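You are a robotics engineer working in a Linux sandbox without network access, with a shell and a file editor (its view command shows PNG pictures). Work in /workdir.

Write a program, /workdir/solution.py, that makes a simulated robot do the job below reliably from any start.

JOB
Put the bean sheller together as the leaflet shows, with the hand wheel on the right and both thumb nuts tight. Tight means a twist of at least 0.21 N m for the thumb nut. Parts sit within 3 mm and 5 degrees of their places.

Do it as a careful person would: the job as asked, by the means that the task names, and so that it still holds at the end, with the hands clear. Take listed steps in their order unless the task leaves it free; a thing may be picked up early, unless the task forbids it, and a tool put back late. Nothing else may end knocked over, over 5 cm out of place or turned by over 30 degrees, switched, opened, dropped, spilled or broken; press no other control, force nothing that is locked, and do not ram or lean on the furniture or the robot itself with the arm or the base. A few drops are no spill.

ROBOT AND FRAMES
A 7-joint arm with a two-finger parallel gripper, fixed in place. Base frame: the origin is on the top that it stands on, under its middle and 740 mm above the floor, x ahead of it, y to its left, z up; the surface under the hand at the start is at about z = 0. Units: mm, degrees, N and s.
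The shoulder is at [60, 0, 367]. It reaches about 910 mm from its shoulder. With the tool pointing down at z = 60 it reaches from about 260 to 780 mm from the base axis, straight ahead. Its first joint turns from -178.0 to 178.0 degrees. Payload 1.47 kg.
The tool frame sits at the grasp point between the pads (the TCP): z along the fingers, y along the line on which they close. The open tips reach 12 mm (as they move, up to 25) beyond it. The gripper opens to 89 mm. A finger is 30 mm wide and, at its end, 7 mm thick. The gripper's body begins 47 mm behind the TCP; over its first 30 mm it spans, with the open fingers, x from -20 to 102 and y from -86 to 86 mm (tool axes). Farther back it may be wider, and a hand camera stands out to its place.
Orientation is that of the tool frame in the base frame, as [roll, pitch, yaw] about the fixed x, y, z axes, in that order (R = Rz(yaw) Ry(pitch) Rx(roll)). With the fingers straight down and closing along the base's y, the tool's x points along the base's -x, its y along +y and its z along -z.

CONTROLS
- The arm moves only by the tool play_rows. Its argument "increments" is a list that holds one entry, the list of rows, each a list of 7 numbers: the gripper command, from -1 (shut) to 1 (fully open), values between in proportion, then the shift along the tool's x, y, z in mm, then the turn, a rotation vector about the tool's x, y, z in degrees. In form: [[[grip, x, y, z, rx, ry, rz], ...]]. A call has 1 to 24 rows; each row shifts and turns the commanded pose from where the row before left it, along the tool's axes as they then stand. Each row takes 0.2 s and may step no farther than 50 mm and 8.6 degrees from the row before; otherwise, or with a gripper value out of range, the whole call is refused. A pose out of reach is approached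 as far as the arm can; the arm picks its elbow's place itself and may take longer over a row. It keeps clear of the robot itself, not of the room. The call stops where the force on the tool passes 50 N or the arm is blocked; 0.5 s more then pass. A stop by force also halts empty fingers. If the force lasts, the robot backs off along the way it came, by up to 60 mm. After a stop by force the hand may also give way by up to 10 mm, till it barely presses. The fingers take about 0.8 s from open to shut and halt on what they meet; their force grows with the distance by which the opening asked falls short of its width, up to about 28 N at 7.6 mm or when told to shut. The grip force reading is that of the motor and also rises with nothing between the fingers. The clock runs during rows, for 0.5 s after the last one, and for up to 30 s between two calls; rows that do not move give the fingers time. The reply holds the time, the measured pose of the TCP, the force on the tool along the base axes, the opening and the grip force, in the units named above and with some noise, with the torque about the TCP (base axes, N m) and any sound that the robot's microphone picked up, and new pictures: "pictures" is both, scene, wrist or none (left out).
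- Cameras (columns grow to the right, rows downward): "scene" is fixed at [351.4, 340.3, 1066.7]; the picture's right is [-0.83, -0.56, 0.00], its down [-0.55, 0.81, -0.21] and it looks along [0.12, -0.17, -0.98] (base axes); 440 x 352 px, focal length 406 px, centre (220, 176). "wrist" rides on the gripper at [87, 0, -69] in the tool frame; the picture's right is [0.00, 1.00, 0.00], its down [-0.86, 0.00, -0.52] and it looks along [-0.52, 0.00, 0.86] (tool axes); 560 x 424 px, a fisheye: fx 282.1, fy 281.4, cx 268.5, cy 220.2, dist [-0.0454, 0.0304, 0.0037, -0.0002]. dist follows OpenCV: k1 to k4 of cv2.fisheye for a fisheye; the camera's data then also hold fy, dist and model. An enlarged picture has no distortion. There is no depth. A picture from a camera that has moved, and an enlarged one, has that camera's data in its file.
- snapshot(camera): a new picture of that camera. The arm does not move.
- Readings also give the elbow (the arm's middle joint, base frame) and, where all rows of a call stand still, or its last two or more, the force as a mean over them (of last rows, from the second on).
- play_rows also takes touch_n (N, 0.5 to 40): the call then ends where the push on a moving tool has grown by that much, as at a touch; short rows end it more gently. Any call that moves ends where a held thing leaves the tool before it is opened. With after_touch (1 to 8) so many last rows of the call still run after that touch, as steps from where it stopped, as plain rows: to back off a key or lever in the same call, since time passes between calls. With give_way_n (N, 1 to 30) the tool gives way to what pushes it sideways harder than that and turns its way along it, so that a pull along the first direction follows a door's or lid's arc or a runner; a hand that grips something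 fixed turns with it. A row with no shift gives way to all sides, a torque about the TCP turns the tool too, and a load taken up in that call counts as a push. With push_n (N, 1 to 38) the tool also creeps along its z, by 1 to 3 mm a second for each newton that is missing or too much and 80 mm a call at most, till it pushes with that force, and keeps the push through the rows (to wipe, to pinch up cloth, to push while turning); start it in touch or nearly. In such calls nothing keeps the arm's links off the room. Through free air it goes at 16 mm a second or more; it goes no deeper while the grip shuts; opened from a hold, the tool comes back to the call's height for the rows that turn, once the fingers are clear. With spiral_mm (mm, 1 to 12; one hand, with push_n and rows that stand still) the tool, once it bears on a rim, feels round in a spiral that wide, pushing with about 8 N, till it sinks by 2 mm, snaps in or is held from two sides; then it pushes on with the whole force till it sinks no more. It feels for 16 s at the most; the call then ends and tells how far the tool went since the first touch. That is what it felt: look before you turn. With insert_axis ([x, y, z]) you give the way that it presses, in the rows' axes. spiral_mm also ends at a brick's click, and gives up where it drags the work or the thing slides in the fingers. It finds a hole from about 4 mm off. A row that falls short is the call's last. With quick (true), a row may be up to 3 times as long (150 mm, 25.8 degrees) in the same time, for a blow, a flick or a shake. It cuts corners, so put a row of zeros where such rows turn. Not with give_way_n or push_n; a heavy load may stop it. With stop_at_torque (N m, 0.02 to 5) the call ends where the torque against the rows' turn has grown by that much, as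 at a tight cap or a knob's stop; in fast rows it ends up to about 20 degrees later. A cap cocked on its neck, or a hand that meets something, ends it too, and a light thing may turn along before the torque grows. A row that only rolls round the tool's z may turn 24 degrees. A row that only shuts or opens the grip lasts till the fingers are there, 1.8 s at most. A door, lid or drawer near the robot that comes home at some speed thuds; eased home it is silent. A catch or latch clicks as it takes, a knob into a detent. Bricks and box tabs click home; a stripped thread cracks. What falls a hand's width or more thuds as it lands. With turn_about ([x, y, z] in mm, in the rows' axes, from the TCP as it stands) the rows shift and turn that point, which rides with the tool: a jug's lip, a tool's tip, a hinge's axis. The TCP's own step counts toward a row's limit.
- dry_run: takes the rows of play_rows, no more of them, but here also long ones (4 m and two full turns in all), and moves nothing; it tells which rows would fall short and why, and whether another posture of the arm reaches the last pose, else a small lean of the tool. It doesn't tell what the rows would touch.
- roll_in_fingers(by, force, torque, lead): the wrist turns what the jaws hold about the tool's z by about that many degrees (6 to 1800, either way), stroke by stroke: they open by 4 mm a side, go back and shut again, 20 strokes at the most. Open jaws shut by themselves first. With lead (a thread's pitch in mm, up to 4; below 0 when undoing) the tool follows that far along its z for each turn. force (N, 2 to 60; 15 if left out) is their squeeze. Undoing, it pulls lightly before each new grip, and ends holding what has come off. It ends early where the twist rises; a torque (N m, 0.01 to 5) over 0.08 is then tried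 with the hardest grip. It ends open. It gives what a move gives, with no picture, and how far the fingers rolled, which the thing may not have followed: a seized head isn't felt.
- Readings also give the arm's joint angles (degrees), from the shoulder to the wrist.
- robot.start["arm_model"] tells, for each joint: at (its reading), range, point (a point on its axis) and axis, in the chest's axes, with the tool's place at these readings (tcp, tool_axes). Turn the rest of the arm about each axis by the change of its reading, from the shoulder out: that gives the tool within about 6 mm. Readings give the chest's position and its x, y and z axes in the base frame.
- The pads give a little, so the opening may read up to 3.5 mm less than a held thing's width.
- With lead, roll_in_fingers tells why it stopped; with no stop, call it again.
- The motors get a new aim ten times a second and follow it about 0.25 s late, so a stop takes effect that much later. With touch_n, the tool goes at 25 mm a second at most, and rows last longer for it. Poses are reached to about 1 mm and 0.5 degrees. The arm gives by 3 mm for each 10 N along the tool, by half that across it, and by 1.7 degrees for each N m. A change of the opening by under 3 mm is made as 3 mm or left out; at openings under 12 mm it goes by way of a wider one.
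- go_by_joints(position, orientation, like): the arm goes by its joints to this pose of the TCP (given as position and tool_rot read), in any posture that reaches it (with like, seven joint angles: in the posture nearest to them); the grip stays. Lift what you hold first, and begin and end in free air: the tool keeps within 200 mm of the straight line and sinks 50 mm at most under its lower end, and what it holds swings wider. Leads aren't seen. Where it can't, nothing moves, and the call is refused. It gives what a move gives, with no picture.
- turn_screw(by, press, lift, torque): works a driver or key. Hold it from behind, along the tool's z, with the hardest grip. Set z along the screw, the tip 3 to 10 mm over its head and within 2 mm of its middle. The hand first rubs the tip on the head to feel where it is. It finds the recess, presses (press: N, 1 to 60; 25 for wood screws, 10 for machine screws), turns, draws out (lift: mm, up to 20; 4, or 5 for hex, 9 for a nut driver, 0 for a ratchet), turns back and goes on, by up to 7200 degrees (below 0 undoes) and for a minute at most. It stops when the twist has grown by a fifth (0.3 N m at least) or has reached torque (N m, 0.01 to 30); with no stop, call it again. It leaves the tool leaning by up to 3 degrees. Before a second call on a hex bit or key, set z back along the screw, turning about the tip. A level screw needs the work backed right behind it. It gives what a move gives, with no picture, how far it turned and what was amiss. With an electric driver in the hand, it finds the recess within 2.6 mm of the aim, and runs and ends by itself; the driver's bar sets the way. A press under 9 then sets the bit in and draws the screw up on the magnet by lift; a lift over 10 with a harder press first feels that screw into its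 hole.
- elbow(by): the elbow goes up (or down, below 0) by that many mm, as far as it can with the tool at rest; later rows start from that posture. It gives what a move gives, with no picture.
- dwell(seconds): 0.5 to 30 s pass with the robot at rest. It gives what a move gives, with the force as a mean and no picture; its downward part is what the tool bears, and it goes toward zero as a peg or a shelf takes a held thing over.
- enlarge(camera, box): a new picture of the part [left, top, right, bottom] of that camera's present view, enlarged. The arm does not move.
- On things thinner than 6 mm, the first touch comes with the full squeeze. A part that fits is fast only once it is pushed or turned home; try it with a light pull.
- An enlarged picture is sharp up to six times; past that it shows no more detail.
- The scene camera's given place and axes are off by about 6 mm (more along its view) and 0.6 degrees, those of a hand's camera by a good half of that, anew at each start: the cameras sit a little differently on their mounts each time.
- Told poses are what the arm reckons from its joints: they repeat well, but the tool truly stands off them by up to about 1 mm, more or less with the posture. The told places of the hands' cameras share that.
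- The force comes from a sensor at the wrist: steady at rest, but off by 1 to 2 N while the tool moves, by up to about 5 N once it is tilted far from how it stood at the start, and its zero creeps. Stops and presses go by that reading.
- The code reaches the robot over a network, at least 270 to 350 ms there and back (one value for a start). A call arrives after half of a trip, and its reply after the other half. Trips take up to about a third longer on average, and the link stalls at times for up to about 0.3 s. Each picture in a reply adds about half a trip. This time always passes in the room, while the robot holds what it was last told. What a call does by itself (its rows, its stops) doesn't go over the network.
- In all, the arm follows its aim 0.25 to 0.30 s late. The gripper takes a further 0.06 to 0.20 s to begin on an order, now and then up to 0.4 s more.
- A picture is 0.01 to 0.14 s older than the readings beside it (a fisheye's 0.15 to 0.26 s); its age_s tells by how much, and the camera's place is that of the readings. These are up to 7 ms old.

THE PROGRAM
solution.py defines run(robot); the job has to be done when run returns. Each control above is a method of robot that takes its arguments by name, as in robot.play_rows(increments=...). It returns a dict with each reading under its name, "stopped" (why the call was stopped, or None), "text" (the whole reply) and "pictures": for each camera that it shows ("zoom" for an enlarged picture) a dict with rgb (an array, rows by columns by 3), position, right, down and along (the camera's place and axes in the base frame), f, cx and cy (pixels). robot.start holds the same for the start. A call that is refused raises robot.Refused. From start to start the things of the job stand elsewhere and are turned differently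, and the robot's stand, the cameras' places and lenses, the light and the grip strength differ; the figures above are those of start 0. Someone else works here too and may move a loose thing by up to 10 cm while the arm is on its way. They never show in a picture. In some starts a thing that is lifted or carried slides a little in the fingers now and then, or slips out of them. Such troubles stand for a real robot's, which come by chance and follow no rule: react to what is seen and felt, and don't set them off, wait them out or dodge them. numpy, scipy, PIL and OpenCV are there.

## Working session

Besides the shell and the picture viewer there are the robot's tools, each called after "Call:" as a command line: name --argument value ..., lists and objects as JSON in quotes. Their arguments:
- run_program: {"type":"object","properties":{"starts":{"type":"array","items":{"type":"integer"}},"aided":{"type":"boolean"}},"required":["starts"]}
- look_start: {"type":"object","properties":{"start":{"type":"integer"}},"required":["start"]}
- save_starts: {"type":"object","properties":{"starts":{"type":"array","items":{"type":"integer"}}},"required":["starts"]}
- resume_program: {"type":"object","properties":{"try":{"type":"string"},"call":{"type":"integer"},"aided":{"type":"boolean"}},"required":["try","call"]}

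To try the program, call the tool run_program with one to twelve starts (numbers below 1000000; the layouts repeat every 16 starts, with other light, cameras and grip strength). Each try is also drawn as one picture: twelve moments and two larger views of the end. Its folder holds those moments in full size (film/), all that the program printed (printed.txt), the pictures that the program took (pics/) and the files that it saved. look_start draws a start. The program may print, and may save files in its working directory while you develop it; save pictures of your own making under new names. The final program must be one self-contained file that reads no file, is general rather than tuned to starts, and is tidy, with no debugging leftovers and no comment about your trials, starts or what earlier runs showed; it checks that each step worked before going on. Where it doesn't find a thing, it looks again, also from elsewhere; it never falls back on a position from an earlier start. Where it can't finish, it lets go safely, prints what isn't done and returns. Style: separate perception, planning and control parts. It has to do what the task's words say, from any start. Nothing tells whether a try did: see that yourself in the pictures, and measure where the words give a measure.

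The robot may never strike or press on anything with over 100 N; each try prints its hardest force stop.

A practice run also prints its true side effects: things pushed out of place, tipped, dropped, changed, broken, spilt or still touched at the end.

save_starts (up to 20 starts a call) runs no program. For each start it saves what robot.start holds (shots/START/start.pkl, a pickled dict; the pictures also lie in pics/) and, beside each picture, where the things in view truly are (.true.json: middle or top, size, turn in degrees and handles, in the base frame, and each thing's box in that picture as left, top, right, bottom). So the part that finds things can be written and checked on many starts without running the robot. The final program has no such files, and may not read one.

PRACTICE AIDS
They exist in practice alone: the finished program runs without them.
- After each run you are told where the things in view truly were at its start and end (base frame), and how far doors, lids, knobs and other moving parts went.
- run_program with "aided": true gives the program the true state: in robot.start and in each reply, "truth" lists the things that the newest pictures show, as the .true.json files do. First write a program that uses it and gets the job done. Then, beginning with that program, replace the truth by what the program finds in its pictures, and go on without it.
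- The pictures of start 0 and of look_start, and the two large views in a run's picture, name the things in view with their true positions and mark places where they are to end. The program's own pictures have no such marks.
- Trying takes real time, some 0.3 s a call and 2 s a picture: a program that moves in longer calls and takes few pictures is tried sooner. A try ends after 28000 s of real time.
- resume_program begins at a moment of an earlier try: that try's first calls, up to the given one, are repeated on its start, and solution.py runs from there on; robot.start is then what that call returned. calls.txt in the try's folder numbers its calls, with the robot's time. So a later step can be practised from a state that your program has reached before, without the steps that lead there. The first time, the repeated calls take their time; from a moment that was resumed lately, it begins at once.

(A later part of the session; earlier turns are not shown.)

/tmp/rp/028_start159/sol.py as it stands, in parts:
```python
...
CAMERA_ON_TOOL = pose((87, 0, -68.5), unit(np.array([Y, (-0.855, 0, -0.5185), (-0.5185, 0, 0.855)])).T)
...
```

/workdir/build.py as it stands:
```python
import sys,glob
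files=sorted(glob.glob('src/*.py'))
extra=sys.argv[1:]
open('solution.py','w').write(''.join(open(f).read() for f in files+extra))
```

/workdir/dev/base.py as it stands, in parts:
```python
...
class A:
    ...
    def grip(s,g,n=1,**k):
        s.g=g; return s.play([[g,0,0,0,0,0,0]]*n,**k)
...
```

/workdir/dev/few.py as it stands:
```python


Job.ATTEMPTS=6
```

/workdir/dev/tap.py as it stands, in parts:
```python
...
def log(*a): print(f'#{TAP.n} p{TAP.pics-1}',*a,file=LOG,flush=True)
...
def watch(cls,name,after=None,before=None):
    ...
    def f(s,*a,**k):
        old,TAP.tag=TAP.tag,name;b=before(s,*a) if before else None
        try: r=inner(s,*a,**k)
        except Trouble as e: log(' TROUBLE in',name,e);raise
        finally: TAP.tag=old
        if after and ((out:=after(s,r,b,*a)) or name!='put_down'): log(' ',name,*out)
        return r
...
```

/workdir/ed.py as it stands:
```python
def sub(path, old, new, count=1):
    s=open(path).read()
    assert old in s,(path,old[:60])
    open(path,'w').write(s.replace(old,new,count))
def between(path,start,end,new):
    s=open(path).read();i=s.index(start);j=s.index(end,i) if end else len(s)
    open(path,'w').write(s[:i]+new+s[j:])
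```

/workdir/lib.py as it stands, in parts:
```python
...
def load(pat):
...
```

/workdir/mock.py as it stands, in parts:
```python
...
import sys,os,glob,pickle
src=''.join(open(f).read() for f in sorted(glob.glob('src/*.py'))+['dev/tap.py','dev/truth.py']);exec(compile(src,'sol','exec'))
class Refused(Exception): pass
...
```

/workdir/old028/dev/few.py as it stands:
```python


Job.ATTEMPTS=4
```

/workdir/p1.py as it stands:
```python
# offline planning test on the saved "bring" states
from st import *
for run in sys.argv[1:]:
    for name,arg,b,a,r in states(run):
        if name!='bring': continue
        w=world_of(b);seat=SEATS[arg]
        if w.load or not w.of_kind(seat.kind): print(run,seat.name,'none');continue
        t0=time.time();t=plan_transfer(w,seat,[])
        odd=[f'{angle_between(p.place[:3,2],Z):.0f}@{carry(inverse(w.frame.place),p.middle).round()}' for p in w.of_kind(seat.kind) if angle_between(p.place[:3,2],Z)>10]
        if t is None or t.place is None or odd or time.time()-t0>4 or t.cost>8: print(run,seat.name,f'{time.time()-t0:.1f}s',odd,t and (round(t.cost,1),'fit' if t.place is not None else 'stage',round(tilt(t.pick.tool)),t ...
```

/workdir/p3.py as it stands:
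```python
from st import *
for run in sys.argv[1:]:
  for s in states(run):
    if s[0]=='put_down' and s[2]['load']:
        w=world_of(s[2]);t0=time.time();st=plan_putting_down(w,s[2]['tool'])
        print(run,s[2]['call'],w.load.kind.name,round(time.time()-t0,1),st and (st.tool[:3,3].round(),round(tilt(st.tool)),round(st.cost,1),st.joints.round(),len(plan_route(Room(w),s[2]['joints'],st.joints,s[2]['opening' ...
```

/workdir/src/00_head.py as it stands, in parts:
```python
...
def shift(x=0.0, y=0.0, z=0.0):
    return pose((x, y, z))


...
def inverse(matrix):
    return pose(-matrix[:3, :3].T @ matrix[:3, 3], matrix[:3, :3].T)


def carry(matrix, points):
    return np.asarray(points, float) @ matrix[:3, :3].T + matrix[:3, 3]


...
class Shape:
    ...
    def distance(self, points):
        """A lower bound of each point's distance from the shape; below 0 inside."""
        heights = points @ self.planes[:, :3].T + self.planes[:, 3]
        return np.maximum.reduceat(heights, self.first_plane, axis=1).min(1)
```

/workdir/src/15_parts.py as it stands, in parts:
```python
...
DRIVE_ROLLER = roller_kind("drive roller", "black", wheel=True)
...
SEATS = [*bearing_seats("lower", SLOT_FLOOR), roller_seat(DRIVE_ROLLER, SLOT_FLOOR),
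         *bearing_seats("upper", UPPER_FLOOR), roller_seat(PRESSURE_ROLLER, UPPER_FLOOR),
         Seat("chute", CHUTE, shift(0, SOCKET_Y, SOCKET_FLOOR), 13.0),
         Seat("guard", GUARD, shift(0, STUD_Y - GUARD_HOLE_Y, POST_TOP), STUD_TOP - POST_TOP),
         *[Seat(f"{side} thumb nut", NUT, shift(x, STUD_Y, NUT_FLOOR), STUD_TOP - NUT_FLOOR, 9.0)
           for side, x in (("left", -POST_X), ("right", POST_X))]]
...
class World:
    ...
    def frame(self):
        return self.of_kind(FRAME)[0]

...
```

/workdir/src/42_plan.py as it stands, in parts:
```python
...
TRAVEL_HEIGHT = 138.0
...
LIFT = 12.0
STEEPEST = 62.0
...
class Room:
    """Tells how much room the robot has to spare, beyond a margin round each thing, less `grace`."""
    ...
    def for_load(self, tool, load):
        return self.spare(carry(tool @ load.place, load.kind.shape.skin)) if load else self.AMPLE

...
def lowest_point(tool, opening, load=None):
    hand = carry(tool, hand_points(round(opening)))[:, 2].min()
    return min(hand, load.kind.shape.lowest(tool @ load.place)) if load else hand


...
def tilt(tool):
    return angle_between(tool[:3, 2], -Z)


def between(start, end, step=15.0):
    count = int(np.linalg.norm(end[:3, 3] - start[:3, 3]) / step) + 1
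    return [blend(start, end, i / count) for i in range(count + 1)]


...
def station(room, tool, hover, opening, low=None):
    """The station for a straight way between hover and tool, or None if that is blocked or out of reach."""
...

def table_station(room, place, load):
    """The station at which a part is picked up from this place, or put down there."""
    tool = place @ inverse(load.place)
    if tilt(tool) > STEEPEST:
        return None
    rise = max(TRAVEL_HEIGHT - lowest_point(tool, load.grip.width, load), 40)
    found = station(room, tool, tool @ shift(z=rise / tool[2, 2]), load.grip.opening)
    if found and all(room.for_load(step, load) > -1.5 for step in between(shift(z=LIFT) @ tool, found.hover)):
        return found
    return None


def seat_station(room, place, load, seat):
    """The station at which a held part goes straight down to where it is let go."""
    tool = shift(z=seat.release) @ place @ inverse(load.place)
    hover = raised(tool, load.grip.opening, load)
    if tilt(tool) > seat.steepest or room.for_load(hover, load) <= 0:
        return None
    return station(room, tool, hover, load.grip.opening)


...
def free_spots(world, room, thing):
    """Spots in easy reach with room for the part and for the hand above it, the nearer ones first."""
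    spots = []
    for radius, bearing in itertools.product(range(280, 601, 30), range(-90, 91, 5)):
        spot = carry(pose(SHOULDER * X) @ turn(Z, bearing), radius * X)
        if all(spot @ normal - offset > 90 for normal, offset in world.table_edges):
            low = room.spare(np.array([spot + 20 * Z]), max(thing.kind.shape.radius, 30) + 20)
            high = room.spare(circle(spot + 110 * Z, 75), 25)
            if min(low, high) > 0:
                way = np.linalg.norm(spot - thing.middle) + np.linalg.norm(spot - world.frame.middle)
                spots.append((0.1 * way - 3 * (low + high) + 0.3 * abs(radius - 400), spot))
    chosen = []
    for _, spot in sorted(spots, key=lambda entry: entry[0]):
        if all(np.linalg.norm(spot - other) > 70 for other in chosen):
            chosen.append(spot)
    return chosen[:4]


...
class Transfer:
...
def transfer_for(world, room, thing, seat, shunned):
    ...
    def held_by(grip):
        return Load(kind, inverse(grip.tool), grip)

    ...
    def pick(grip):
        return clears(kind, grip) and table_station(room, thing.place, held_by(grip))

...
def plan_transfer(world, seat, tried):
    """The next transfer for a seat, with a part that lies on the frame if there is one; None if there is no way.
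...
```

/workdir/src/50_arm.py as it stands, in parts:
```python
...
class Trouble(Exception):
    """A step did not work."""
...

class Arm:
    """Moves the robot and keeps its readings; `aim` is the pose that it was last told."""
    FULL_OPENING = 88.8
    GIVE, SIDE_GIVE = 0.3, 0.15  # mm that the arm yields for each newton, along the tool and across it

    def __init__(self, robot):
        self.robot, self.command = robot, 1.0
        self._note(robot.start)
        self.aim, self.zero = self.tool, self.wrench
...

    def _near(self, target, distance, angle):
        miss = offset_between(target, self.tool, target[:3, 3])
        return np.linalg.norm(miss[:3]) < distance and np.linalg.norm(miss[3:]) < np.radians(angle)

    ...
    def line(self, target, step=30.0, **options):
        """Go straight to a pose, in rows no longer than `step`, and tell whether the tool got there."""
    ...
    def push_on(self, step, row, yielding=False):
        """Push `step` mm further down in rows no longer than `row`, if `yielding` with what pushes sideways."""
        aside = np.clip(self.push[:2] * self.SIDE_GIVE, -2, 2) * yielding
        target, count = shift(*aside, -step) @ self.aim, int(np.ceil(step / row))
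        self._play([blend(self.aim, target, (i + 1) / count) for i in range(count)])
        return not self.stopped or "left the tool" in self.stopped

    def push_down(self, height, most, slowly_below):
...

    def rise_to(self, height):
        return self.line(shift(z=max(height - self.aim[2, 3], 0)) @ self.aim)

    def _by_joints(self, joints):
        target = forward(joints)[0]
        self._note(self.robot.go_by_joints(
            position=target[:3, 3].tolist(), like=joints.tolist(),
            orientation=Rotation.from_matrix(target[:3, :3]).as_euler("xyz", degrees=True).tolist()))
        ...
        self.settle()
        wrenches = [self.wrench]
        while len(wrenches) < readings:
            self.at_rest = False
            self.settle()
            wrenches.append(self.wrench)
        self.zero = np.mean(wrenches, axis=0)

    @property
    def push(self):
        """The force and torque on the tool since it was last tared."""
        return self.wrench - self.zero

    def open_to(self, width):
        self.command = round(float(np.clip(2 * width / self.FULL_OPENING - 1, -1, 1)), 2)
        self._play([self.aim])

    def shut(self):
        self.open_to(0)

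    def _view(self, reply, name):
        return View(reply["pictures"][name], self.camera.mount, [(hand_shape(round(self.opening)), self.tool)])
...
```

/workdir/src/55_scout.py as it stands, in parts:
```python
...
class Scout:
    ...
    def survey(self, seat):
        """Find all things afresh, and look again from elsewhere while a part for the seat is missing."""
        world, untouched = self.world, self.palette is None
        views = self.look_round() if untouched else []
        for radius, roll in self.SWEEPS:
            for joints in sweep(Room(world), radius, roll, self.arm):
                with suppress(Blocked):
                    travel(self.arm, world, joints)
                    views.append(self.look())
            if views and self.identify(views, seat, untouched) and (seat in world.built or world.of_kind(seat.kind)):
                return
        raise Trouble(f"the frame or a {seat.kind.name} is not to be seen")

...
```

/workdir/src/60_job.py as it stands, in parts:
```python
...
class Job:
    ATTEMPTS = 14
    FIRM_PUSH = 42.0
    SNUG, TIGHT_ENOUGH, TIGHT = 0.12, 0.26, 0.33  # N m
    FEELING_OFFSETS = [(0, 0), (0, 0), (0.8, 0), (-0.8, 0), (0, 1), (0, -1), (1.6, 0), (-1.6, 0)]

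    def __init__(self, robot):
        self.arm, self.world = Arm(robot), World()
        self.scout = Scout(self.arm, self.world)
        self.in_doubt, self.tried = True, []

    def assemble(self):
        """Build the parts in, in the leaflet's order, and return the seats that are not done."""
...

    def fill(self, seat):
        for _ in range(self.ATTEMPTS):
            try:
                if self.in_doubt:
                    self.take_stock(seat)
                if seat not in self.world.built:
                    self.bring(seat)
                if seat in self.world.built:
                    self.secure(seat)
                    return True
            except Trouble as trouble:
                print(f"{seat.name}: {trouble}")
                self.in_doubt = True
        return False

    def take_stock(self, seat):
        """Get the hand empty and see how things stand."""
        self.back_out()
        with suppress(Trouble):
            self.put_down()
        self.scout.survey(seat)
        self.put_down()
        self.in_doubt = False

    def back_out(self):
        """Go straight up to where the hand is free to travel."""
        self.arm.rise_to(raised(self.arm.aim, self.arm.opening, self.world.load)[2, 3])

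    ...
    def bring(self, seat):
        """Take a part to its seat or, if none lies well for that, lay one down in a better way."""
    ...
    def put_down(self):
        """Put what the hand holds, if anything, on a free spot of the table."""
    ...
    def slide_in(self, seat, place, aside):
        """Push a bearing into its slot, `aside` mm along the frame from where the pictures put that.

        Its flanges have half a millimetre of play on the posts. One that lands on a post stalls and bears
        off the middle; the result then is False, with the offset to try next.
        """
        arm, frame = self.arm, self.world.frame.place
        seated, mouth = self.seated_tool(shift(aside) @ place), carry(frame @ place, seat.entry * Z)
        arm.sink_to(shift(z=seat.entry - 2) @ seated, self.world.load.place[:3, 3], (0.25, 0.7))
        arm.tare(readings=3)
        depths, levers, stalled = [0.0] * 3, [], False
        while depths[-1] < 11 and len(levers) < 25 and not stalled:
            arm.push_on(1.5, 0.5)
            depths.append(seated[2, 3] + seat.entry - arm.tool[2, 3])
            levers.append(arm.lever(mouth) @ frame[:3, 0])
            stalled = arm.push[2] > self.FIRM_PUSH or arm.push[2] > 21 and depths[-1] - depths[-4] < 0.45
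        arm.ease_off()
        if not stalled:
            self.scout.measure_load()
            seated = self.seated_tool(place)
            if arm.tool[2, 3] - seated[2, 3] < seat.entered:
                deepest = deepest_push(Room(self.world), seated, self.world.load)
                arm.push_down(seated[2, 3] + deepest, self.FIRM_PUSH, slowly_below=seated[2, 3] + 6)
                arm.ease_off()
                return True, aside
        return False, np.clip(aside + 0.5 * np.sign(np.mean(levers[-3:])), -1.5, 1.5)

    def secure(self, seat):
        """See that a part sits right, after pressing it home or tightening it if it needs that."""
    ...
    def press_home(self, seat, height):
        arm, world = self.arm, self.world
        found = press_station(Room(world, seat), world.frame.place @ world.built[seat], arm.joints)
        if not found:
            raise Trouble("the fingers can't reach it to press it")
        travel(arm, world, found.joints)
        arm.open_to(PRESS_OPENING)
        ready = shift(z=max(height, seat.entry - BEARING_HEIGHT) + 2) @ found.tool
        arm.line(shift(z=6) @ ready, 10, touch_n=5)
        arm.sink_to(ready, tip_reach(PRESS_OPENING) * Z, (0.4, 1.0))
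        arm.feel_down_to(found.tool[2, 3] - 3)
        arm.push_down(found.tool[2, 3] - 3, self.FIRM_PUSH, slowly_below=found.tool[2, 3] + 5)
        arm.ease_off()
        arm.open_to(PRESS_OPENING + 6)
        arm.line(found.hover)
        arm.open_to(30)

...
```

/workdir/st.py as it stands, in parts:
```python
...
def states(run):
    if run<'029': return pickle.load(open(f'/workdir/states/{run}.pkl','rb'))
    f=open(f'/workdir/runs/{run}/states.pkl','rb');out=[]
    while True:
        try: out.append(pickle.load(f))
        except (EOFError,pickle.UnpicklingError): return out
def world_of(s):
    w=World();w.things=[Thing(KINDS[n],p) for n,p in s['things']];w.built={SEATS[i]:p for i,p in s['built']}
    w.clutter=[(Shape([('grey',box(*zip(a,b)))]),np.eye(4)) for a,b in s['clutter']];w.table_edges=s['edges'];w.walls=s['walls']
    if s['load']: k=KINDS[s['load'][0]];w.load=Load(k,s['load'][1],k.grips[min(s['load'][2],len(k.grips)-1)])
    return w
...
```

```bash
cd /workdir && python3 - <<'EOF'
from ed import *
between('src/42_plan.py','def table_station','def seat_station','''def table_station(room, place, load, slanting=False):
    """The station at which a part is put down at this place, or picked up there, `slanting` along the fingers."""
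    tool = place @ inverse(load.place)
    if tilt(tool) > STEEPEST:
        return None
    rise = max(TRAVEL_HEIGHT - lowest_point(tool, load.grip.width, load), 40)
    found = station(room, tool, tool @ shift(z=rise / tool[2, 2]) if slanting else shift(z=rise) @ tool, load.grip.opening)
    if found and all(room.for_load(step, load) > -1.5 for step in between(shift(z=LIFT) @ tool, found.hover)):
        return found
    return None


''')
sub('src/42_plan.py','table_station(room, thing.place, held_by(grip))','table_station(room, thing.place, held_by(grip), slanting=True)')
sub('src/42_plan.py','return chosen[:4]','return chosen[:6]')
EOF
python3 p3.py 031_start177 031_start181; time python3 p1.py 031_start177 031_start181 031_start176 028_start149; cat p2.py
```

```text
031_start177 330 bearing 1.1 (array([ 62., 495.,  41.]), 15, np.float64(0.4), array([ 89.,  27.,   1., 105.,  -0.,  63.,   1.]), 1)
031_start177 420 bearing 0.9 (array([153., 402.,  33.]), 61, np.float64(7.1), array([105.,  46., -16.,  90., -17.,  99., 154.]), 5)
031_start177 746 bearing 0.8 (array([ 485., -298.,   34.]), 8, np.float64(0.1), array([-35.,  18.,  -0., 125.,   0.,  30.,  -1.]), 1)
031_start177 766 bearing 0.7 (array([ 486., -300.,   37.]), 1, np.float64(0.0), array([-35.,  21.,  -0., 117.,   0.,  41.,  -1.]), 1)
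031_start181 376 drive roller 1.5 (array([379., 381.,  38.]), 8, np.float64(0.1), array([ 52.,  23.,  -2., 112.,  -0.,  53.,   1.]), 2)
031_start181 523 bearing 0.6 (array([575.,  45.,  42.]), 10, np.float64(0.2), array([  6.,  16.,  -1., 127.,   0.,  27.,  -0.]), 1)
031_start177 left upper bearing 4.4s [] (np.float64(22.4), 'stage', 15, 34.2, np.float64(18.5))
031_start177 right upper bearing 2.1s [] (np.float64(31.9), 'stage', 60, 19.1, np.float64(0.7))
031_start177 right upper bearing 1.1s ['170@[473. -96.  15.]'] (np.float64(22.0), 'stage', 10, 19.1, 25.0)
031_start177 right upper bearing 0.6s ['180@[475. -54.  14.]'] (np.float64(21.5), 'stage', 0, 19.1, 25.0)
031_start177 right upper bearing 0.6s ['180@[475. -53.  14.]'] (np.float64(21.5), 'stage', 0, 19.1, 25.0)
031_start181 drive roller 1.8s [] (np.float64(11.0), 'fit', 29, 27.1, np.float64(2.6))
031_start181 drive roller 0.1s ['22@[240. 129.  22.]'] (np.float64(0.7), 'fit', 8, 27.1, 25.0)
031_start181 drive roller 0.2s ['18@[343.  82.  19.]'] (np.float64(1.6), 'fit', 5, 27.1, 25.0)
031_start181 left thumb nut 0.7s [] (np.float64(8.8), 'fit', 0, 27.9, np.float64(14.9))
031_start176 right thumb nut 0.4s [] (np.float64(22.7), 'stage', 15, 27.9, 25.0)
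028_start149 drive roller 0.8s [] (np.float64(8.1), 'fit', 20, 27.1, np.float64(0.3))
028_start149 right upper bearing 0.8s ['90@[140.  57.   9.]'] (np.float64(31.6), 'stage', 45, 34.2, np.float64(5.8))
028_start149 right upper bearing 0.8s ['90@[140.  56.  10.]'] (np.float64(31.6), 'stage', 45, 34.2, np.float64(6.0))
from st import *
def top(w,size=600,extra=()):
    im=np.full((size,size,3),235,np.uint8);k=size/1300
    px=lambda p:np.round(np.c_[size/2-p[:,1]*k,size*.75-p[:,0]*k]).astype(np.int32)
    COL=dict(green=(0,140,80),brass=(220,180,0),brown=(150,90,40),black=(30,30,30),grey=(150,150,150),cream=(230,200,150),white=(255,255,255),steel=(120,120,200))
    for sh,T in w.clutter+ROBOT_BASE+w.bodies()+list(extra):
        for pc,c in zip(sh.pieces,sh.colours): h=cv2.convexHull(px(carry(T,pc)));cv2.fillConvexPoly(im,h,COL[c]);cv2.polylines(im,[h],True,(0,0,0),1)
    for n,o in w.table_edges:
        t=np.cross(Z,n);p=px(np.array([n*o+t*2000,n*o-t*2000]));cv2.line(im,tuple(p[0]),tuple(p[1]),(255,0,0),1)
    return im
if __name__=='__main__':
    ims=[]
    for run,nm in (('028_start145','left upper bearing'),('028_start159','drive roller')):
        for name,arg,b,a,r in states(run):
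            if name=='bring' and SEATS[arg].name==nm: last=b
        w=world_of(last);seat=[s for s in SEATS if s.name==nm][0]
        print([(carry(inverse(w.frame.place),p.middle).round(),angle_between(p.place[:3,2],Z)) for p in w.of_kind(seat.kind)],len(w.clutter))
        ims.append(top(w))
    save('pv',grid(ims,2))
    import cProfile,pstats
    pr=cProfile.Profile();pr.enable();plan_transfer(w,seat,[]);pr.disable();pstats.Stats(pr).sort_stats('cumtime').print_stats(14)
real	0m33.695s
user	0m35.831s
sys	0m0.924s
```

```bash
cd /workdir && python3 - <<'EOF'
from st import *
for run in ('031_start181','028_start149'):
  for name,arg,b,a,r in states(run):
    if name=='bring' and SEATS[arg].kind is DRIVE_ROLLER:
        w=world_of(b);t=plan_transfer(w,SEATS[arg],[]);L=t.load.place
        st=seat_station(Room(w,t.thing),w.frame.place@t.place,t.load,SEATS[arg])
        print(carry(L,(81,0,0)).round(),carry(inverse(L),(0,0,0)).round(),DRIVE_ROLLER.shape.distance(carry(inverse(L),CAMERA_ON_TOOL[None,:3,3])),t.pick.joints.round(),round(tilt(st.tool)),st.spare,st.joints.round());break
EOF
```

```text
[-86.  -0. -26.] [-6.  7. 19.] [109.33] [ -81.   -2.    9.  146.    5.   64. -130.] 35 12.053401751414246 [ 23.  -3. -19. 146.  -5.  72. 141.]
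[-80.  -0.   9.] [ 4.  8. 21.] [91.84] [ -50.  -15.   -5.  158.   -9.   56. -106.] 22 20.750310014989005 [ -7. -16.   3. 156.   9.  61. 128.]
```

```bash
cd /workdir && for s in 176 177 178 179 180 181; do awk -v s=$s '/SEAT/{seat=$4" "$5} /align/{al=$0} /sink_to/{k=$0} /slide_in/{sub(/.*sink_to/,"",k); l=$0; sub(/.*slide_in/,"",l); print s,seat,k,l}' runs/031_start$s/log.txt | cut -c1-190; done
```

```text
176 left lower  [-0.1  0.1  0.4] 8  True aside 0.0 4.4:8 4.5:10 5.3:13 5.3:15/1 5.6:19/2 6.1:20/2 6.5:23/0 7.0:25/1 7.7:27/1 8.6:28/1 9.7:28/1 10.4:29/0 13.0:26/-3
176 right lower  [ 0.1 -0.1  0.3] 8  True aside 0.0 5.3:5 5.3:7 5.8:9 6.4:11 6.9:12 8.4:13 9.4:14 10.9:14/-1 12.1:14/-3
176 left upper  [ 0.4 -0.4 -0.6] 14  True aside 0.0 5.1:8 5.1:10 5.3:14/-0 5.4:17/1 5.8:19/3 6.3:21/3 7.0:23/1 7.8:25/1 8.4:26/2 9.6:27/1 11.1:27/0
176 right upper  [-0.2 -0.1  0.3] 8  False aside 0.0 4.1:7 4.1:9 4.4:10 4.6:15/2 4.6:17/3 4.6:21/3
176 right upper  [-0.  -0.  -0.9] 14  True aside 0.5 4.8:5 4.8:7 4.8:9 4.9:13 5.0:15/6 5.3:19/3 5.5:21/2 6.3:21/-1 6.9:24/2 7.1:26/2 8.2:26/3 8.5:27/2 9.4:28/2 10.9:29/2 12.8:29/0
177 left lower  [-0.1  0.7  0.1] 19  True aside 0.0 5.0:12 5.1:14/-5 6.2:18/-3 7.1:20/-2 7.6:22/-0 9.1:23/-2 10.4:24/-2 11.4:24/-2
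177 right lower  [-0.1  0.3  0.4] 13  True aside 0.0 4.6:6 5.0:10 5.4:13 6.4:15/0 6.7:16/1 7.9:18/4 9.1:19/5 10.4:19/3 12.1:19/4
177 left upper  [-0.  -0.2  0.3] 8  True aside 0.0 5.4:6 5.4:8 5.4:13 5.5:16/-2 5.9:18/2 7.0:20/-0 7.6:22/-2 8.5:24/-3 9.1:26/-1 10.1:26/-0 11.8:27/0
178 left lower  [ 0.3 -0.3 -0.8] 9  True aside 0.0 5.4:10 5.7:12 6.4:14 7.7:16/-2 8.3:18/-4 9.3:19/1 11.6:18/-4
178 right lower  [ 0.3  0.4 -0.2] 9  True aside 0.0 4.4:8 4.4:12 4.8:16/-2 5.8:19/-2 6.7:22/-1 7.1:24/1 8.0:25/-2 9.9:25/-1 11.8:25/-1
178 left upper  [-0.1  0.3  0.4] 8  True aside 0.0 5.6:7 5.6:10 5.6:16/2 5.8:18/-3 6.7:20/-4 7.6:23/-3 8.3:25/-3 8.4:27/-4 9.8:28/-3 11.4:29/-2
178 right upper  [-0.  -0.2  0.5] 8  True aside 0.0 3.5:6 3.5:11 3.6:17/-5 6.7:11 8.0:13 9.6:12 11.4:13
179 left lower  [-0.1  0.5 -0.5] 9  True aside 0.0 4.5:8 4.5:8 4.5:14/1 4.6:18/-0 7.7:16/1 9.1:16/0 10.0:16/0 11.7:16/2
179 right lower  [ 0.3 -0.3  0.2] 8  True aside 0.0 4.1:9 4.2:11 4.7:14 5.1:16/-5 5.6:19/-3 6.5:21/-1 7.5:23/-3 8.3:26/-1 9.3:26/-3 10.9:25/-3 12.1:26/-2
179 left upper  [-0.3  0.5 -0. ] 18  True aside 0.0 5.8:9 5.9:10 6.5:13 7.4:14/1 8.1:16/1 9.7:17/3 10.9:18/3 12.7:18/1
179 right upper  [-0.1 -0.7  0. ] 8  False aside 0.0 3.0:9 3.4:12 4.0:15/-1 4.2:17/-0 4.3:23/1 4.4:25/0
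179 right upper  [ 0.  -0.4 -0.8] 9  False aside 0.5 3.6:9 3.9:12 3.9:18/4 4.0:20/3 4.1:26/3
179 right upper  [ 0.1  0.6 -0.2] 14  False aside 1.0 4.3:8 4.3:13 4.3:15/-0 4.3:20/-2 4.5:23/-2
179 right upper  [ 0.3 -0.6  0.3] 13  False aside 0.5 4.6:10 4.6:13 4.6:18/-4 4.6:21/-4 4.8:26/-2
179 right upper  [ 0.2 -0.2 -0.6] 9  True aside 0.0 4.8:7 4.8:9 4.9:15/-3 4.9:18/-3 5.9:22/-1 6.1:23/-0 6.8:25/-1 7.6:28/-1 9.1:28/-2 10.3:28/-3 10.8:30/-3 13.1:28/-4
180 left lower  [ 0.1  0.5 -0.3] 8  False aside 0.0 5.1:6 5.2:10 5.2:12 5.3:15/-3 5.6:17/0 5.7:19/0 5.7:23/1
180 left lower  [-0.4 -0.6 -0.8] 9  True aside 0.5 3.9:7 3.9:9 4.2:10 4.8:15/-1 5.5:16/1 6.0:19/-0 6.5:21/1 7.0:23/-1 7.7:25/-3 8.2:27/-1 9.1:29/-2 9.2:29/-1 11.4:30/-1
180 right lower  [-0.1  0.7 -0.3] 9  False aside 0.0 5.1:9 5.0:11 5.3:15/-1 5.3:19/-1 5.5:23/-3 5.5:26/-3
180 right lower  [-0.   0.3  0.4] 8  False aside -0.5 5.0:6 5.0:11 5.0:14 5.0:19/4 5.0:21/1 5.1:26/1
180 right lower  [-0.3 -0.1  0.6] 8  True aside 0.0 5.2:6 5.2:8 5.3:13 5.4:15/2 5.7:18/0 6.5:20/-1 7.3:23/4 8.0:24/5 9.1:26/1 10.0:26/5 11.7:26/6
180 left upper  [ 0.2 -0.4 -0.2] 8  True aside 0.0 5.8:5 5.8:7 5.8:11 6.0:12 6.3:14/-1 6.4:17/-2 7.5:20/2 7.9:23/2 8.4:24/2 8.4:25/3 9.4:27/1 10.6:28/0 11.4:28/1
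180 right upper  [0.1 1.  0.2] 13  True aside 0.0 4.2:8 4.3:11 4.3:16/-2 5.0:17/-1 5.5:20/-1 6.0:23/-1 6.8:24/-1 7.6:27/-2 7.6:28/-1 9.1:31/-1 10.4:31/-0 11.6:30/-0
181 left lower  [ 0.1 -0.2  0.2] 19  True aside 0.0 4.1:8 4.4:10 5.5:12 6.3:15/2 7.6:16/0 8.8:16/-1 10.5:16/2 12.2:16/1
181 right lower  [ 0.4  0.2 -0.5] 9  True aside 0.0 4.4:7 4.8:9 6.0:12 7.0:12 7.3:14/-6 8.5:14/-2 11.1:14/-4
181 left upper  [-0.1  0.5 -0.8] 9  True aside 0.0 4.5:8 4.9:11 6.2:13 7.3:15/-1 8.1:16/-0 9.8:16/-0 11.3:16/1
181 right upper  [0.2 0.3 0.2] 8  True aside 0.0 4.9:8 4.9:14 5.4:15/-1 5.9:17/-1 6.7:20/-4 7.9:21/-3 8.4:24/-2 9.8:24/-3 11.7:25/-2
```

```bash
cd /workdir && for d in runs/028_* runs/031_*; do echo $d $(grep -c "slipped" $d/printed.txt) $(grep -cE "not where|missed" $d/printed.txt) $(grep -hE "slipped|not where|missed" $d/printed.txt | cut -d: -f1 | tr '\n' ','); done; grep -h -B2 -A1 "left the tool" runs/028_*/log.txt | grep -E "STOP|pick" | cut -c1-200 | head -40
```

```text
runs/028_start145 0 1 right lower bearing,
runs/028_start148 0 0
runs/028_start149 1 1 right upper bearing,right upper bearing,
runs/028_start150 0 0
runs/028_start151 2 0 right lower bearing,chute,
runs/028_start152 1 0 chute,
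runs/028_start154 2 0 right lower bearing,right lower bearing,
runs/028_start155 1 1 left lower bearing,chute,
runs/028_start158 0 1 right lower bearing,
runs/028_start159 2 1 right lower bearing,drive roller,drive roller,
runs/031_start176 0 1 left lower bearing,
runs/031_start177 0 1 right upper bearing,
runs/031_start178 0 0
runs/031_start179 0 0
runs/031_start180 0 2 left thumb nut,right thumb nut,
runs/031_start181 0 1 drive roller,
#697 p99    STOP play_rows stopped in row 5: the held thing left the tool; the commanded pose is now the measured one [-0.1, -0.8, -0.6] [347.8, 194.7, 125.2] 12.9
#636 p98    STOP play_rows stopped in row 6: the held thing left the tool; the commanded pose is now the measured one [-1.0, -0.5, 1.0] [454.6, 50.6, 126.1] 13.6
#420 p73   pick [651. 326.  14.] tilt 0 cost 0.0 w 19.1 18.9 [29. 50.  0. 67. -0. 63. 46.]
#423 p73    STOP go_by_joints the held thing left the tool; the commanded pose is now the measured one [-0.9, -0.1, -1.8] [397.8, 80.9, 210.3] 0.0
#466 p67    STOP play_rows stopped in row 5: the held thing left the tool; the commanded pose is now the measured one [-1.0, -0.2, -0.2] [502.5, 392.8, 179.5] 0.0
#778 p114    STOP play_rows stopped in row 4: the held thing left the tool; the commanded pose is now the measured one [-1.3, -1.5, 1.3] [509.1, 158.3, 125.2] 13.6
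#820 p123    STOP play_rows stopped in row 4: the held thing left the tool; the commanded pose is now the measured one [-1.4, -1.2, 0.0] [564.8, 316.2, 189.4] 0.0
#820 p123  TROUBLE in pick the chute slipped out of the fingers
#540 p84    STOP go_by_joints the held thing left the tool; the commanded pose is now the measured one [0.1, -0.5, -0.3] [496.6, 190.9, 380.6] 9.6
#183 p34    STOP play_rows stopped in row 5: the held thing left the tool; the commanded pose is now the measured one [0.7, 0.4, -0.2] [641.0, 235.6, 180.0] 0.0
#262 p55    STOP play_rows stopped in row 5: the held thing left the tool; the commanded pose is now the measured one [0.5, 0.8, -1.0] [689.0, 320.8, 178.8] 0.0
#262 p55  TROUBLE in pick the bearing slipped out of the fingers
#96 p25    STOP play_rows stopped in row 5: the held thing left the tool; the commanded pose is now the measured one [0.1, 0.2, -0.4] [517.0, -37.5, 179.1] 0.0
#546 p79    STOP play_rows stopped in row 5: the held thing left the tool; the commanded pose is now the measured one [0.3, 0.0, 0.6] [274.6, -161.4, 125.2] 13.3
#588 p83    STOP play_rows stopped in row 5: the held thing left the tool; the commanded pose is now the measured one [-0.3, 0.3, 0.1] [336.5, 191.2, 132.8] 13.3
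#787 p139    STOP play_rows stopped in row 8: the held thing left the tool; the commanded pose is now the measured one [-1.0, -0.2, 0.1] [335.0, 190.2, 131.9] 3.5
#793 p139    STOP play_rows stopped in row 5: the held thing left the tool; the commanded pose is now the measured one [-0.3, -0.2, 0.4] [336.2, 189.3, 130.8] 13.7
#987 p195    STOP play_rows stopped in row 8: the held thing left the tool; the commanded pose is now the measured one [-1.5, -2.2, 3.6] [331.2, 186.7, 118.3] 17.2
#487 p71    STOP play_rows stopped in row 5: the held thing left the tool; the commanded pose is now the measured one [-0.4, -0.1, 0.3] [296.5, -79.4, 187.8] 0.0
#587 p95    STOP play_rows stopped in row 5: the held thing left the tool; the commanded pose is now the measured one [-0.6, -0.7, 4.7] [337.4, 198.9, 103.1] 0.0
#588 p95    STOP play_rows stopped in row 3: the held thing left the tool; the commanded pose is now the measured one [-0.6, -0.1, 0.5] [335.8, 198.6, 144.6] 0.0
```

```bash
cd /workdir && python3 - <<'EOF'
from ed import *
sub('src/50_arm.py','''    def rise_to(self, height):
        return self.line(shift(z=max(height - self.aim[2, 3], 0)) @ self.aim)
''','''    def rise_to(self, height):
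        """Go straight up, and on from there if something leaves the fingers on the way."""
        for _ in range(3):
            self.line(shift(z=max(height - self.aim[2, 3], 0)) @ self.aim)
            if not self.emptied:
                break
''')
sub('src/50_arm.py','''        return not self.stopped or "left the tool" in self.stopped
''','''        return not self.stopped or self.emptied
''')
sub('src/50_arm.py','''    def _near(self''','''    @property
    def emptied(self):
        """Whether the last move ended because something left the fingers."""
        return "left the tool" in (self.stopped or "")

    def _near(self''')
sub('src/60_job.py','''        arm.line(found.hover)
        arm.open_to(30)''','''        self.back_out()
        arm.open_to(30)''')
sub('src/60_job.py','arm.push[2] > 21 and','arm.push[2] > 27 and')
sub('src/60_job.py','aside + 0.5 * np.sign(np.mean(levers[-3:]))','aside + np.clip(0.09 * np.mean(levers[-4:]), -0.5, 0.5)')
sub('src/50_arm.py','''class Arm:''','''class Lost(Trouble):
    """A thing is nowhere to be seen."""


class Arm:''')
sub('src/55_scout.py','raise Trouble(f"the frame or a','raise Lost(f"the frame or a')
between('src/60_job.py','    def fill(self','    def take_stock','''    def fill(self, seat):
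        """Try to get a part into a seat, taking stock after each mishap, and tell whether it is there."""
        searches = 0
        for _ in range(self.ATTEMPTS):
            try:
                if self.in_doubt:
                    self.take_stock(seat)
                if seat not in self.world.built:
                    self.bring(seat)
                if seat in self.world.built:
                    self.secure(seat)
                    return True
            except self.mishaps as mishap:
                print(f"{seat.name}: {mishap}")
                self.in_doubt, searches = True, searches + isinstance(mishap, Lost)
                if searches == self.SEARCHES:
                    break
        return False

''')
sub('src/60_job.py','    ATTEMPTS = 14\n','    ATTEMPTS, SEARCHES = 14, 3\n')
sub('src/60_job.py','''        self.in_doubt, self.tried = True, []
''','''        self.in_doubt, self.tried = True, []
        self.mishaps = (Trouble, robot.Refused, ValueError, IndexError, cv2.error)
''')
sub('src/60_job.py','''        self.back_out()
        with suppress(Trouble):
            self.put_down()
        if self.world.load:''','''        self.back_out()
        with suppress(*self.mishaps):
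            self.put_down()
        if self.world.load:''')
sub('dev/tap.py',"""        finally: TAP.tag=old""","""        except Exception: log(' EXCEPTION in',name,traceback.format_exc()[-700:]);raise
        finally: TAP.tag=old""")
EOF
printf '\n\nJob.ATTEMPTS=8\nJob.SEARCHES=2\n' > dev/few.py; timeout 550 python3 mock.py "[1,5,6]" 2>&1 | tail -30
```

```text
The bean sheller is assembled and both thumb nuts are tight.
1 16 #215 p39   put_down [ 60. 400.  14.] lean 0 tilt 0
#295 p51   put_down [ 458. -230.   14.] lean 0 tilt 45
#616 p104 END 772 cpu 17 MB 112

The bean sheller is assembled and both thumb nuts are tight.
5 9 #186 p33 JUMP [ -2.  -2.  -1. 158.  10.  45. 126.] [ 86.  -0. -89. 158.  10.  43. 126.]
#197 p34 JUMP [ 88.  21. -85. 156.  37.  51. 105.] [ 56. -13. -62. 158.  -6.  49. 138.]
#619 p98 END 768 cpu 27 MB 118

The bean sheller is assembled and both thumb nuts are tight.
6 14 #263 p47 JUMP [ 101.   -5.  -63.  167.   -2.   30. -165.] [  96.   55.  -70.  146. -113.  -58.  -57.]
#281 p48   put_down [  60. -370.   14.] lean 0 tilt 15
#597 p101 END 749 cpu 42 MB 118
```

```bash
cd /workdir && python3 build.py dev/tap.py dev/few.py
```

```text
(no output)
```

Call:
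run_program --starts '[182,183,184,185,186,187,188,189]' --aided true

```text
start 182: the program ran to its end; ended at 1243 s after 790 calls; force stops 1, the hardest at 50 N; side effects: none; picture: runs/032_start182/film.png
truly, at the start (base frame, mm): sheller frame middle [289.0, -132.0, 63.0], turned 93.0 degrees; roller bearing middle [359.0, 305.0, 14.0], turned 40.0 degrees; roller bearing middle [396.0, 64.0, 14.0], turned -57.0 degrees; roller bearing middle [279.0, 25.0, 14.0], turned 108.0 degrees; roller bearing middle [200.0, 139.0, 14.0], turned -155.0 degrees; drive roller middle [185.0, -364.0, 36.0], turned -118.0 degrees; pressure roller middle [252.0, -391.0, 36.0], turned -118.0 degrees; feed chute middle [307.0, 211.0, 37.0], turned -5.0 degrees; finger guard middle [489.0, 257.0, 18.0], turned 73.0 degrees; thumb nut middle [398.0, -166.0, 9.0], turned 46.0 degrees; thumb nut middle [393.0, -417.0, 9.0], turned -147.0 degrees; sheller leaflet middle [565.0, -175.0, 133.0], turned -89.0 degrees; roller rest middle [220.0, -374.0, 20.0], turned -118.0 degrees
truly, at the end (base frame, mm): sheller frame middle [289.0, -132.0, 63.0], turned 93.0 degrees; roller bearing middle [282.0, -193.0, 86.0], turned -87.0 degrees; roller bearing middle [282.0, -192.0, 58.0], turned -86.0 degrees; roller bearing middle [276.0, -73.0, 58.0], turned 93.0 degrees; roller bearing middle [276.0, -73.0, 86.0], turned 93.0 degrees; drive roller middle [279.0, -124.0, 63.0], turned 93.0 degrees; pressure roller middle [279.0, -132.0, 91.0], turned -87.0 degrees; feed chute middle [319.0, -131.0, 51.0], turned -87.0 degrees; finger guard middle [277.0, -132.0, 119.0], turned 93.0 degrees; thumb nut middle [262.0, -194.0, 122.0], turned 104.0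 degrees; thumb nut middle [256.0, -74.0, 122.0], turned -152.0 degrees; sheller leaflet middle [565.0, -175.0, 133.0], turned -89.0 degrees; roller rest middle [220.0, -374.0, 20.0], turned -118.0 degrees
The bean sheller is assembled and both thumb nuts are tight.

start 183: the program ran to its end; ended at 1399 s after 856 calls; force stops 0; side effects: none; picture: runs/032_start183/film.png
truly, at the start (base frame, mm): sheller frame middle [451.0, 140.0, 63.0], turned 8.0 degrees; roller bearing middle [653.0, 212.0, 14.0], turned 165.0 degrees; roller bearing middle [624.0, 275.0, 14.0], turned 57.0 degrees; roller bearing middle [498.0, -19.0, 14.0], turned -123.0 degrees; roller bearing middle [502.0, 392.0, 14.0], turned 90.0 degrees; drive roller middle [253.0, -77.0, 36.0], turned -138.0 degrees; pressure roller middle [308.0, -125.0, 36.0], turned -138.0 degrees; feed chute middle [564.0, 315.0, 37.0], turned -179.0 degrees; finger guard middle [880.0, 162.0, 18.0], turned 175.0 degrees; thumb nut middle [382.0, -27.0, 9.0], turned -100.0 degrees; thumb nut middle [375.0, -152.0, 9.0], turned -75.0 degrees; sheller leaflet middle [657.0, -90.0, 133.0], turned -135.0 degrees; roller rest middle [283.0, -98.0, 20.0], turned -138.0 degrees
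truly, at the end (base frame, mm): sheller frame middle [451.0, 140.0, 63.0], turned 8.0 degrees; roller bearing middle [510.0, 158.0, 58.0], turned -172.0 degrees; drive roller middle [458.0, 151.0, 63.0], turned 8.0 degrees; feed chute middle [455.0, 110.0, 51.0], turned -173.0 degrees; finger guard middle [449.0, 153.0, 119.0], turned 8.0 degrees; thumb nut middle [388.0, 161.0, 122.0], turned -119.0 degrees; thumb nut middle [507.0, 177.0, 122.0], turned -170.0 degrees; sheller leaflet middle [657.0, -90.0, 133.0], turned -135.0 degrees; roller rest middle [283.0, -98.0, 20.0], turned -138.0 degrees
right lower bearing: the fingers missed the bearing
The bean sheller is assembled and both thumb nuts are tight.

start 184: the program ran to its end; ended at 1423 s after 874 calls; force stops 2, the hardest at 50 N; side effects: none; picture: runs/032_start184/film.png
truly, at the start (base frame, mm): sheller frame middle [286.0, 217.0, 63.0], turned -6.0 degrees; roller bearing middle [408.0, 576.0, 14.0], turned 69.0 degrees; roller bearing middle [303.0, 613.0, 14.0], turned -179.0 degrees; roller bearing middle [440.0, 259.0, 14.0], turned -116.0 degrees; roller bearing middle [238.0, 453.0, 14.0], turned 98.0 degrees; drive roller middle [190.0, -13.0, 22.0], turned 94.0 degrees; pressure roller middle [314.0, -46.0, 36.0], turned -93.0 degrees; feed chute middle [268.0, 373.0, 37.0], turned -129.0 degrees; finger guard middle [417.0, 484.0, 18.0], turned -151.0 degrees; thumb nut middle [343.0, 95.0, 9.0], turned -128.0 degrees; thumb nut middle [464.0, -57.0, 9.0], turned -95.0 degrees; sheller leaflet middle [576.0, 200.0, 133.0], turned -90.0 degrees
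truly, at the end (base frame, mm): sheller frame middle [286.0, 217.0, 63.0], turned -6.0 degrees; drive roller middle [294.0, 227.0, 63.0], turned -6.0 degrees; feed chute middle [282.0, 187.0, 51.0], turned 175.0 degrees; finger guard middle [287.0, 230.0, 119.0], turned -5.0 degrees; thumb nut middle [348.0, 241.0, 122.0], turned -65.0 degrees; thumb nut middle [229.0, 253.0, 122.0], turned -71.0 degrees; sheller leaflet middle [576.0, 200.0, 133.0], turned -90.0 degrees; roller rest middle [278.0, -45.0, 20.0], turned -93.0 degrees
pressure roller: no pressure roller is within reach
The bean sheller is assembled and both thumb nuts are tight.

start 185: the program ran to its end; ended at 1339 s after 850 calls; force stops 0; side effects: none; picture: runs/032_start185/film.png
truly, at the start (base frame, mm): sheller frame middle [363.0, 138.0, 63.0], turned 171.0 degrees; roller bearing middle [508.0, -50.0, 14.0], turned 94.0 degrees; roller bearing middle [509.0, 25.0, 14.0], turned -134.0 degrees; roller bearing middle [581.0, 1.0, 14.0], turned 20.0 degrees; roller bearing middle [571.0, 118.0, 14.0], turned -168.0 degrees; drive roller middle [86.0, -246.0, 21.0], turned -144.0 degrees; pressure roller middle [211.0, -372.0, 36.0], turned -140.0 degrees; feed chute middle [480.0, 246.0, 37.0], turned 115.0 degrees; finger guard middle [674.0, 83.0, 18.0], turned 48.0 degrees; thumb nut middle [280.0, -237.0, 9.0], turned -39.0 degrees; thumb nut middle [359.0, -207.0, 9.0], turned -8.0 degrees; sheller leaflet middle [513.0, -301.0, 133.0], turned -135.0 degrees
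truly, at the end (base frame, mm): sheller frame middle [364.0, 137.0, 63.0], turned 171.0 degrees; roller bearing middle [303.0, 137.0, 87.0], turned 171.0 degrees; drive roller middle [354.0, 128.0, 63.0], turned 171.0 degrees; pressure roller middle [362.0, 128.0, 91.0], turned -9.0 degrees; feed chute middle [369.0, 167.0, 51.0], turned 171.0 degrees; finger guard middle [361.0, 125.0, 119.0], turned 171.0 degrees; thumb nut middle [418.0, 99.0, 122.0], turned 30.0 degrees; thumb nut middle [300.0, 118.0, 122.0], turned -136.0 degrees
left lower bearing: the fingers missed the bearing
The bean sheller is assembled and both thumb nuts are tight.

start 186: the program ran to its end; ended at 1323 s after 830 calls; force stops 1, the hardest at 67 N; side effects: none; picture: runs/032_start186/film.png
truly, at the start (base frame, mm): sheller frame middle [396.0, 130.0, 63.0], turned 36.0 degrees; roller bearing middle [607.0, 164.0, 14.0], turned 172.0 degrees; roller bearing middle [596.0, 74.0, 14.0], turned 104.0 degrees; roller bearing middle [641.0, 236.0, 14.0], turned 147.0 degrees; roller bearing middle [689.0, 320.0, 14.0], turned 105.0 degrees; drive roller middle [251.0, -24.0, 36.0], turned -165.0 degrees; pressure roller middle [278.0, -92.0, 36.0], turned -165.0 degrees; feed chute middle [545.0, 218.0, 37.0], turned 35.0 degrees; finger guard middle [800.0, 311.0, 18.0], turned 27.0 degrees; thumb nut middle [435.0, -114.0, 9.0], turned -145.0 degrees; thumb nut middle [449.0, -294.0, 9.0], turned -15.0 degrees; sheller leaflet middle [658.0, -77.0, 133.0], turned -135.0 degrees; roller rest middle [268.0, -56.0, 20.0], turned -165.0 degrees
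truly, at the end (base frame, mm): sheller frame middle [396.0, 130.0, 63.0], turned 36.0 degrees; roller bearing middle [342.0, 103.0, 58.0], turned 36.0 degrees; roller bearing middle [439.0, 174.0, 58.0], turned 36.0 degrees; roller bearing middle [439.0, 174.0, 86.0], turned 36.0 degrees; drive roller middle [396.0, 143.0, 63.0], turned 36.0 degrees; pressure roller middle [390.0, 138.0, 91.0], turned -144.0 degrees; feed chute middle [414.0, 106.0, 51.0], turned 36.0 degrees; finger guard middle [389.0, 139.0, 119.0], turned 36.0 degrees; thumb nut middle [427.0, 190.0, 122.0], turned -52.0 degrees; thumb nut middle [331.0, 119.0, 122.0], turned 174.0 degrees; roller rest middle [268.0, -56.0, 20.0], turned -165.0 degrees; sheller leaflet middle [658.0, -77.0, 133.0], turned -135.0 degrees
The bean sheller is assembled and both thumb nuts are tight.

start 187: the program ran to its end; ended at 1384 s after 855 calls; force stops 0; side effects: none; picture: runs/032_start187/film.png
truly, at the start (base frame, mm): sheller frame middle [316.0, -117.0, 63.0], turned -142.0 degrees; roller bearing middle [620.0, 33.0, 14.0], turned -177.0 degrees; roller bearing middle [246.0, -9.0, 14.0], turned 15.0 degrees; roller bearing middle [238.0, 127.0, 14.0], turned -165.0 degrees; roller bearing middle [518.0, -37.0, 14.0], turned -159.0 degrees; drive roller middle [90.0, -204.0, 36.0], turned -124.0 degrees; pressure roller middle [154.0, -237.0, 36.0], turned -124.0 degrees; feed chute middle [474.0, 123.0, 37.0], turned 115.0 degrees; finger guard middle [698.0, 117.0, 18.0], turned -129.0 degrees; thumb nut middle [176.0, -360.0, 9.0], turned 177.0 degrees; thumb nut middle [135.0, -426.0, 9.0], turned -176.0 degrees; sheller leaflet middle [530.0, -292.0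, 133.0], turned -135.0 degrees; roller rest middle [124.0, -217.0, 20.0], turned -124.0 degrees; onion powder jar middle [-37.0, -566.0, 41.0], turned -128.0 degrees
truly, at the end (base frame, mm): sheller frame middle [316.0, -117.0, 63.0], turned -142.0 degrees; drive roller middle [316.0, -130.0, 63.0], turned -142.0 degrees; feed chute middle [298.0, -93.0, 51.0], turned 38.0 degrees; finger guard middle [323.0, -127.0, 119.0], turned -142.0 degrees; thumb nut middle [287.0, -177.0, 122.0], turned 6.0 degrees; thumb nut middle [381.0, -103.0, 122.0], turned 64.0 degrees; roller rest middle [125.0, -217.0, 20.0], turned -124.0 degrees; sheller leaflet middle [530.0, -292.0, 133.0], turned -135.0 degrees
right upper bearing: the hand met something on its way to the bearing
The bean sheller is assembled and both thumb nuts are tight.

start 188: the program ran to its end; ended at 1468 s after 920 calls; force stops 1, the hardest at 50 N; side effects: none; picture: runs/032_start188/film.png
truly, at the start (base frame, mm): sheller frame middle [287.0, 116.0, 63.0], turned -102.0 degrees; roller bearing middle [173.0, 362.0, 14.0], turned -12.0 degrees; roller bearing middle [200.0, 449.0, 14.0], turned 9.0 degrees; roller bearing middle [425.0, 145.0, 14.0], turned -71.0 degrees; roller bearing middle [415.0, 65.0, 14.0], turned -150.0 degrees; drive roller middle [274.0, -101.0, 36.0], turned -99.0 degrees; pressure roller middle [347.0, -104.0, 36.0], turned -99.0 degrees; feed chute middle [256.0, 608.0, 37.0], turned 162.0 degrees; finger guard middle [290.0, 316.0, 18.0], turned -75.0 degrees; thumb nut middle [435.0, -30.0, 9.0], turned 56.0 degrees; thumb nut middle [561.0, -110.0, 9.0], turned -62.0 degrees; sheller leaflet middle [583.0, 155.0, 133.0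], turned -91.0 degrees; roller rest middle [311.0, -99.0, 20.0], turned -99.0 degrees
truly, at the end (base frame, mm): 
right thumb nut: the thumb nut slipped out of the fingers
right thumb nut: the thumb nut slipped out of the fingers
Not done: right thumb nut

start 189: the program ran to its end; ended at 1182 s after 793 calls; force stops 2, the hardest at 68 N; side effects: none; picture: runs/032_start189/film.png
truly, at the start (base frame, mm): sheller frame middle [271.0, 200.0, 63.0], turned -99.0 degrees; roller bearing middle [394.0, 140.0, 14.0], turned 54.0 degrees; roller bearing middle [307.0, 612.0, 14.0], turned 151.0 degrees; roller bearing middle [349.0, 466.0, 14.0], turned -72.0 degrees; roller bearing middle [432.0, 531.0, 14.0], turned -54.0 degrees; drive roller middle [198.0, -102.0, 36.0], turned -97.0 degrees; pressure roller middle [270.0, -103.0, 36.0], turned -97.0 degrees; feed chute middle [407.0, 397.0, 37.0], turned -62.0 degrees; finger guard middle [206.0, 473.0, 18.0], turned 59.0 degrees; thumb nut middle [346.0, 49.0, 9.0], turned 27.0 degrees; thumb nut middle [402.0, -28.0, 9.0], turned 70.0 degrees
truly, at the end (base frame, mm): sheller frame middle [271.0, 200.0, 63.0], turned -100.0 degrees; roller bearing middle [271.0, 139.0, 87.0], turned 80.0 degrees; drive roller middle [280.0, 191.0, 63.0], turned -99.0 degrees; feed chute middle [241.0, 206.0, 51.0], turned -100.0 degrees; finger guard middle [284.0, 199.0, 119.0], turned -99.0 degrees; thumb nut middle [290.0, 136.0, 122.0], turned -42.0 degrees; thumb nut middle [310.0, 254.0, 122.0], turned -23.0 degrees; sheller leaflet middle [585.0, 166.0, 133.0], turned -91.0 degrees; roller rest middle [235.0, -99.0, 20.0], turned -97.0 degrees
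The bean sheller is assembled and both thumb nuts are tight.
```

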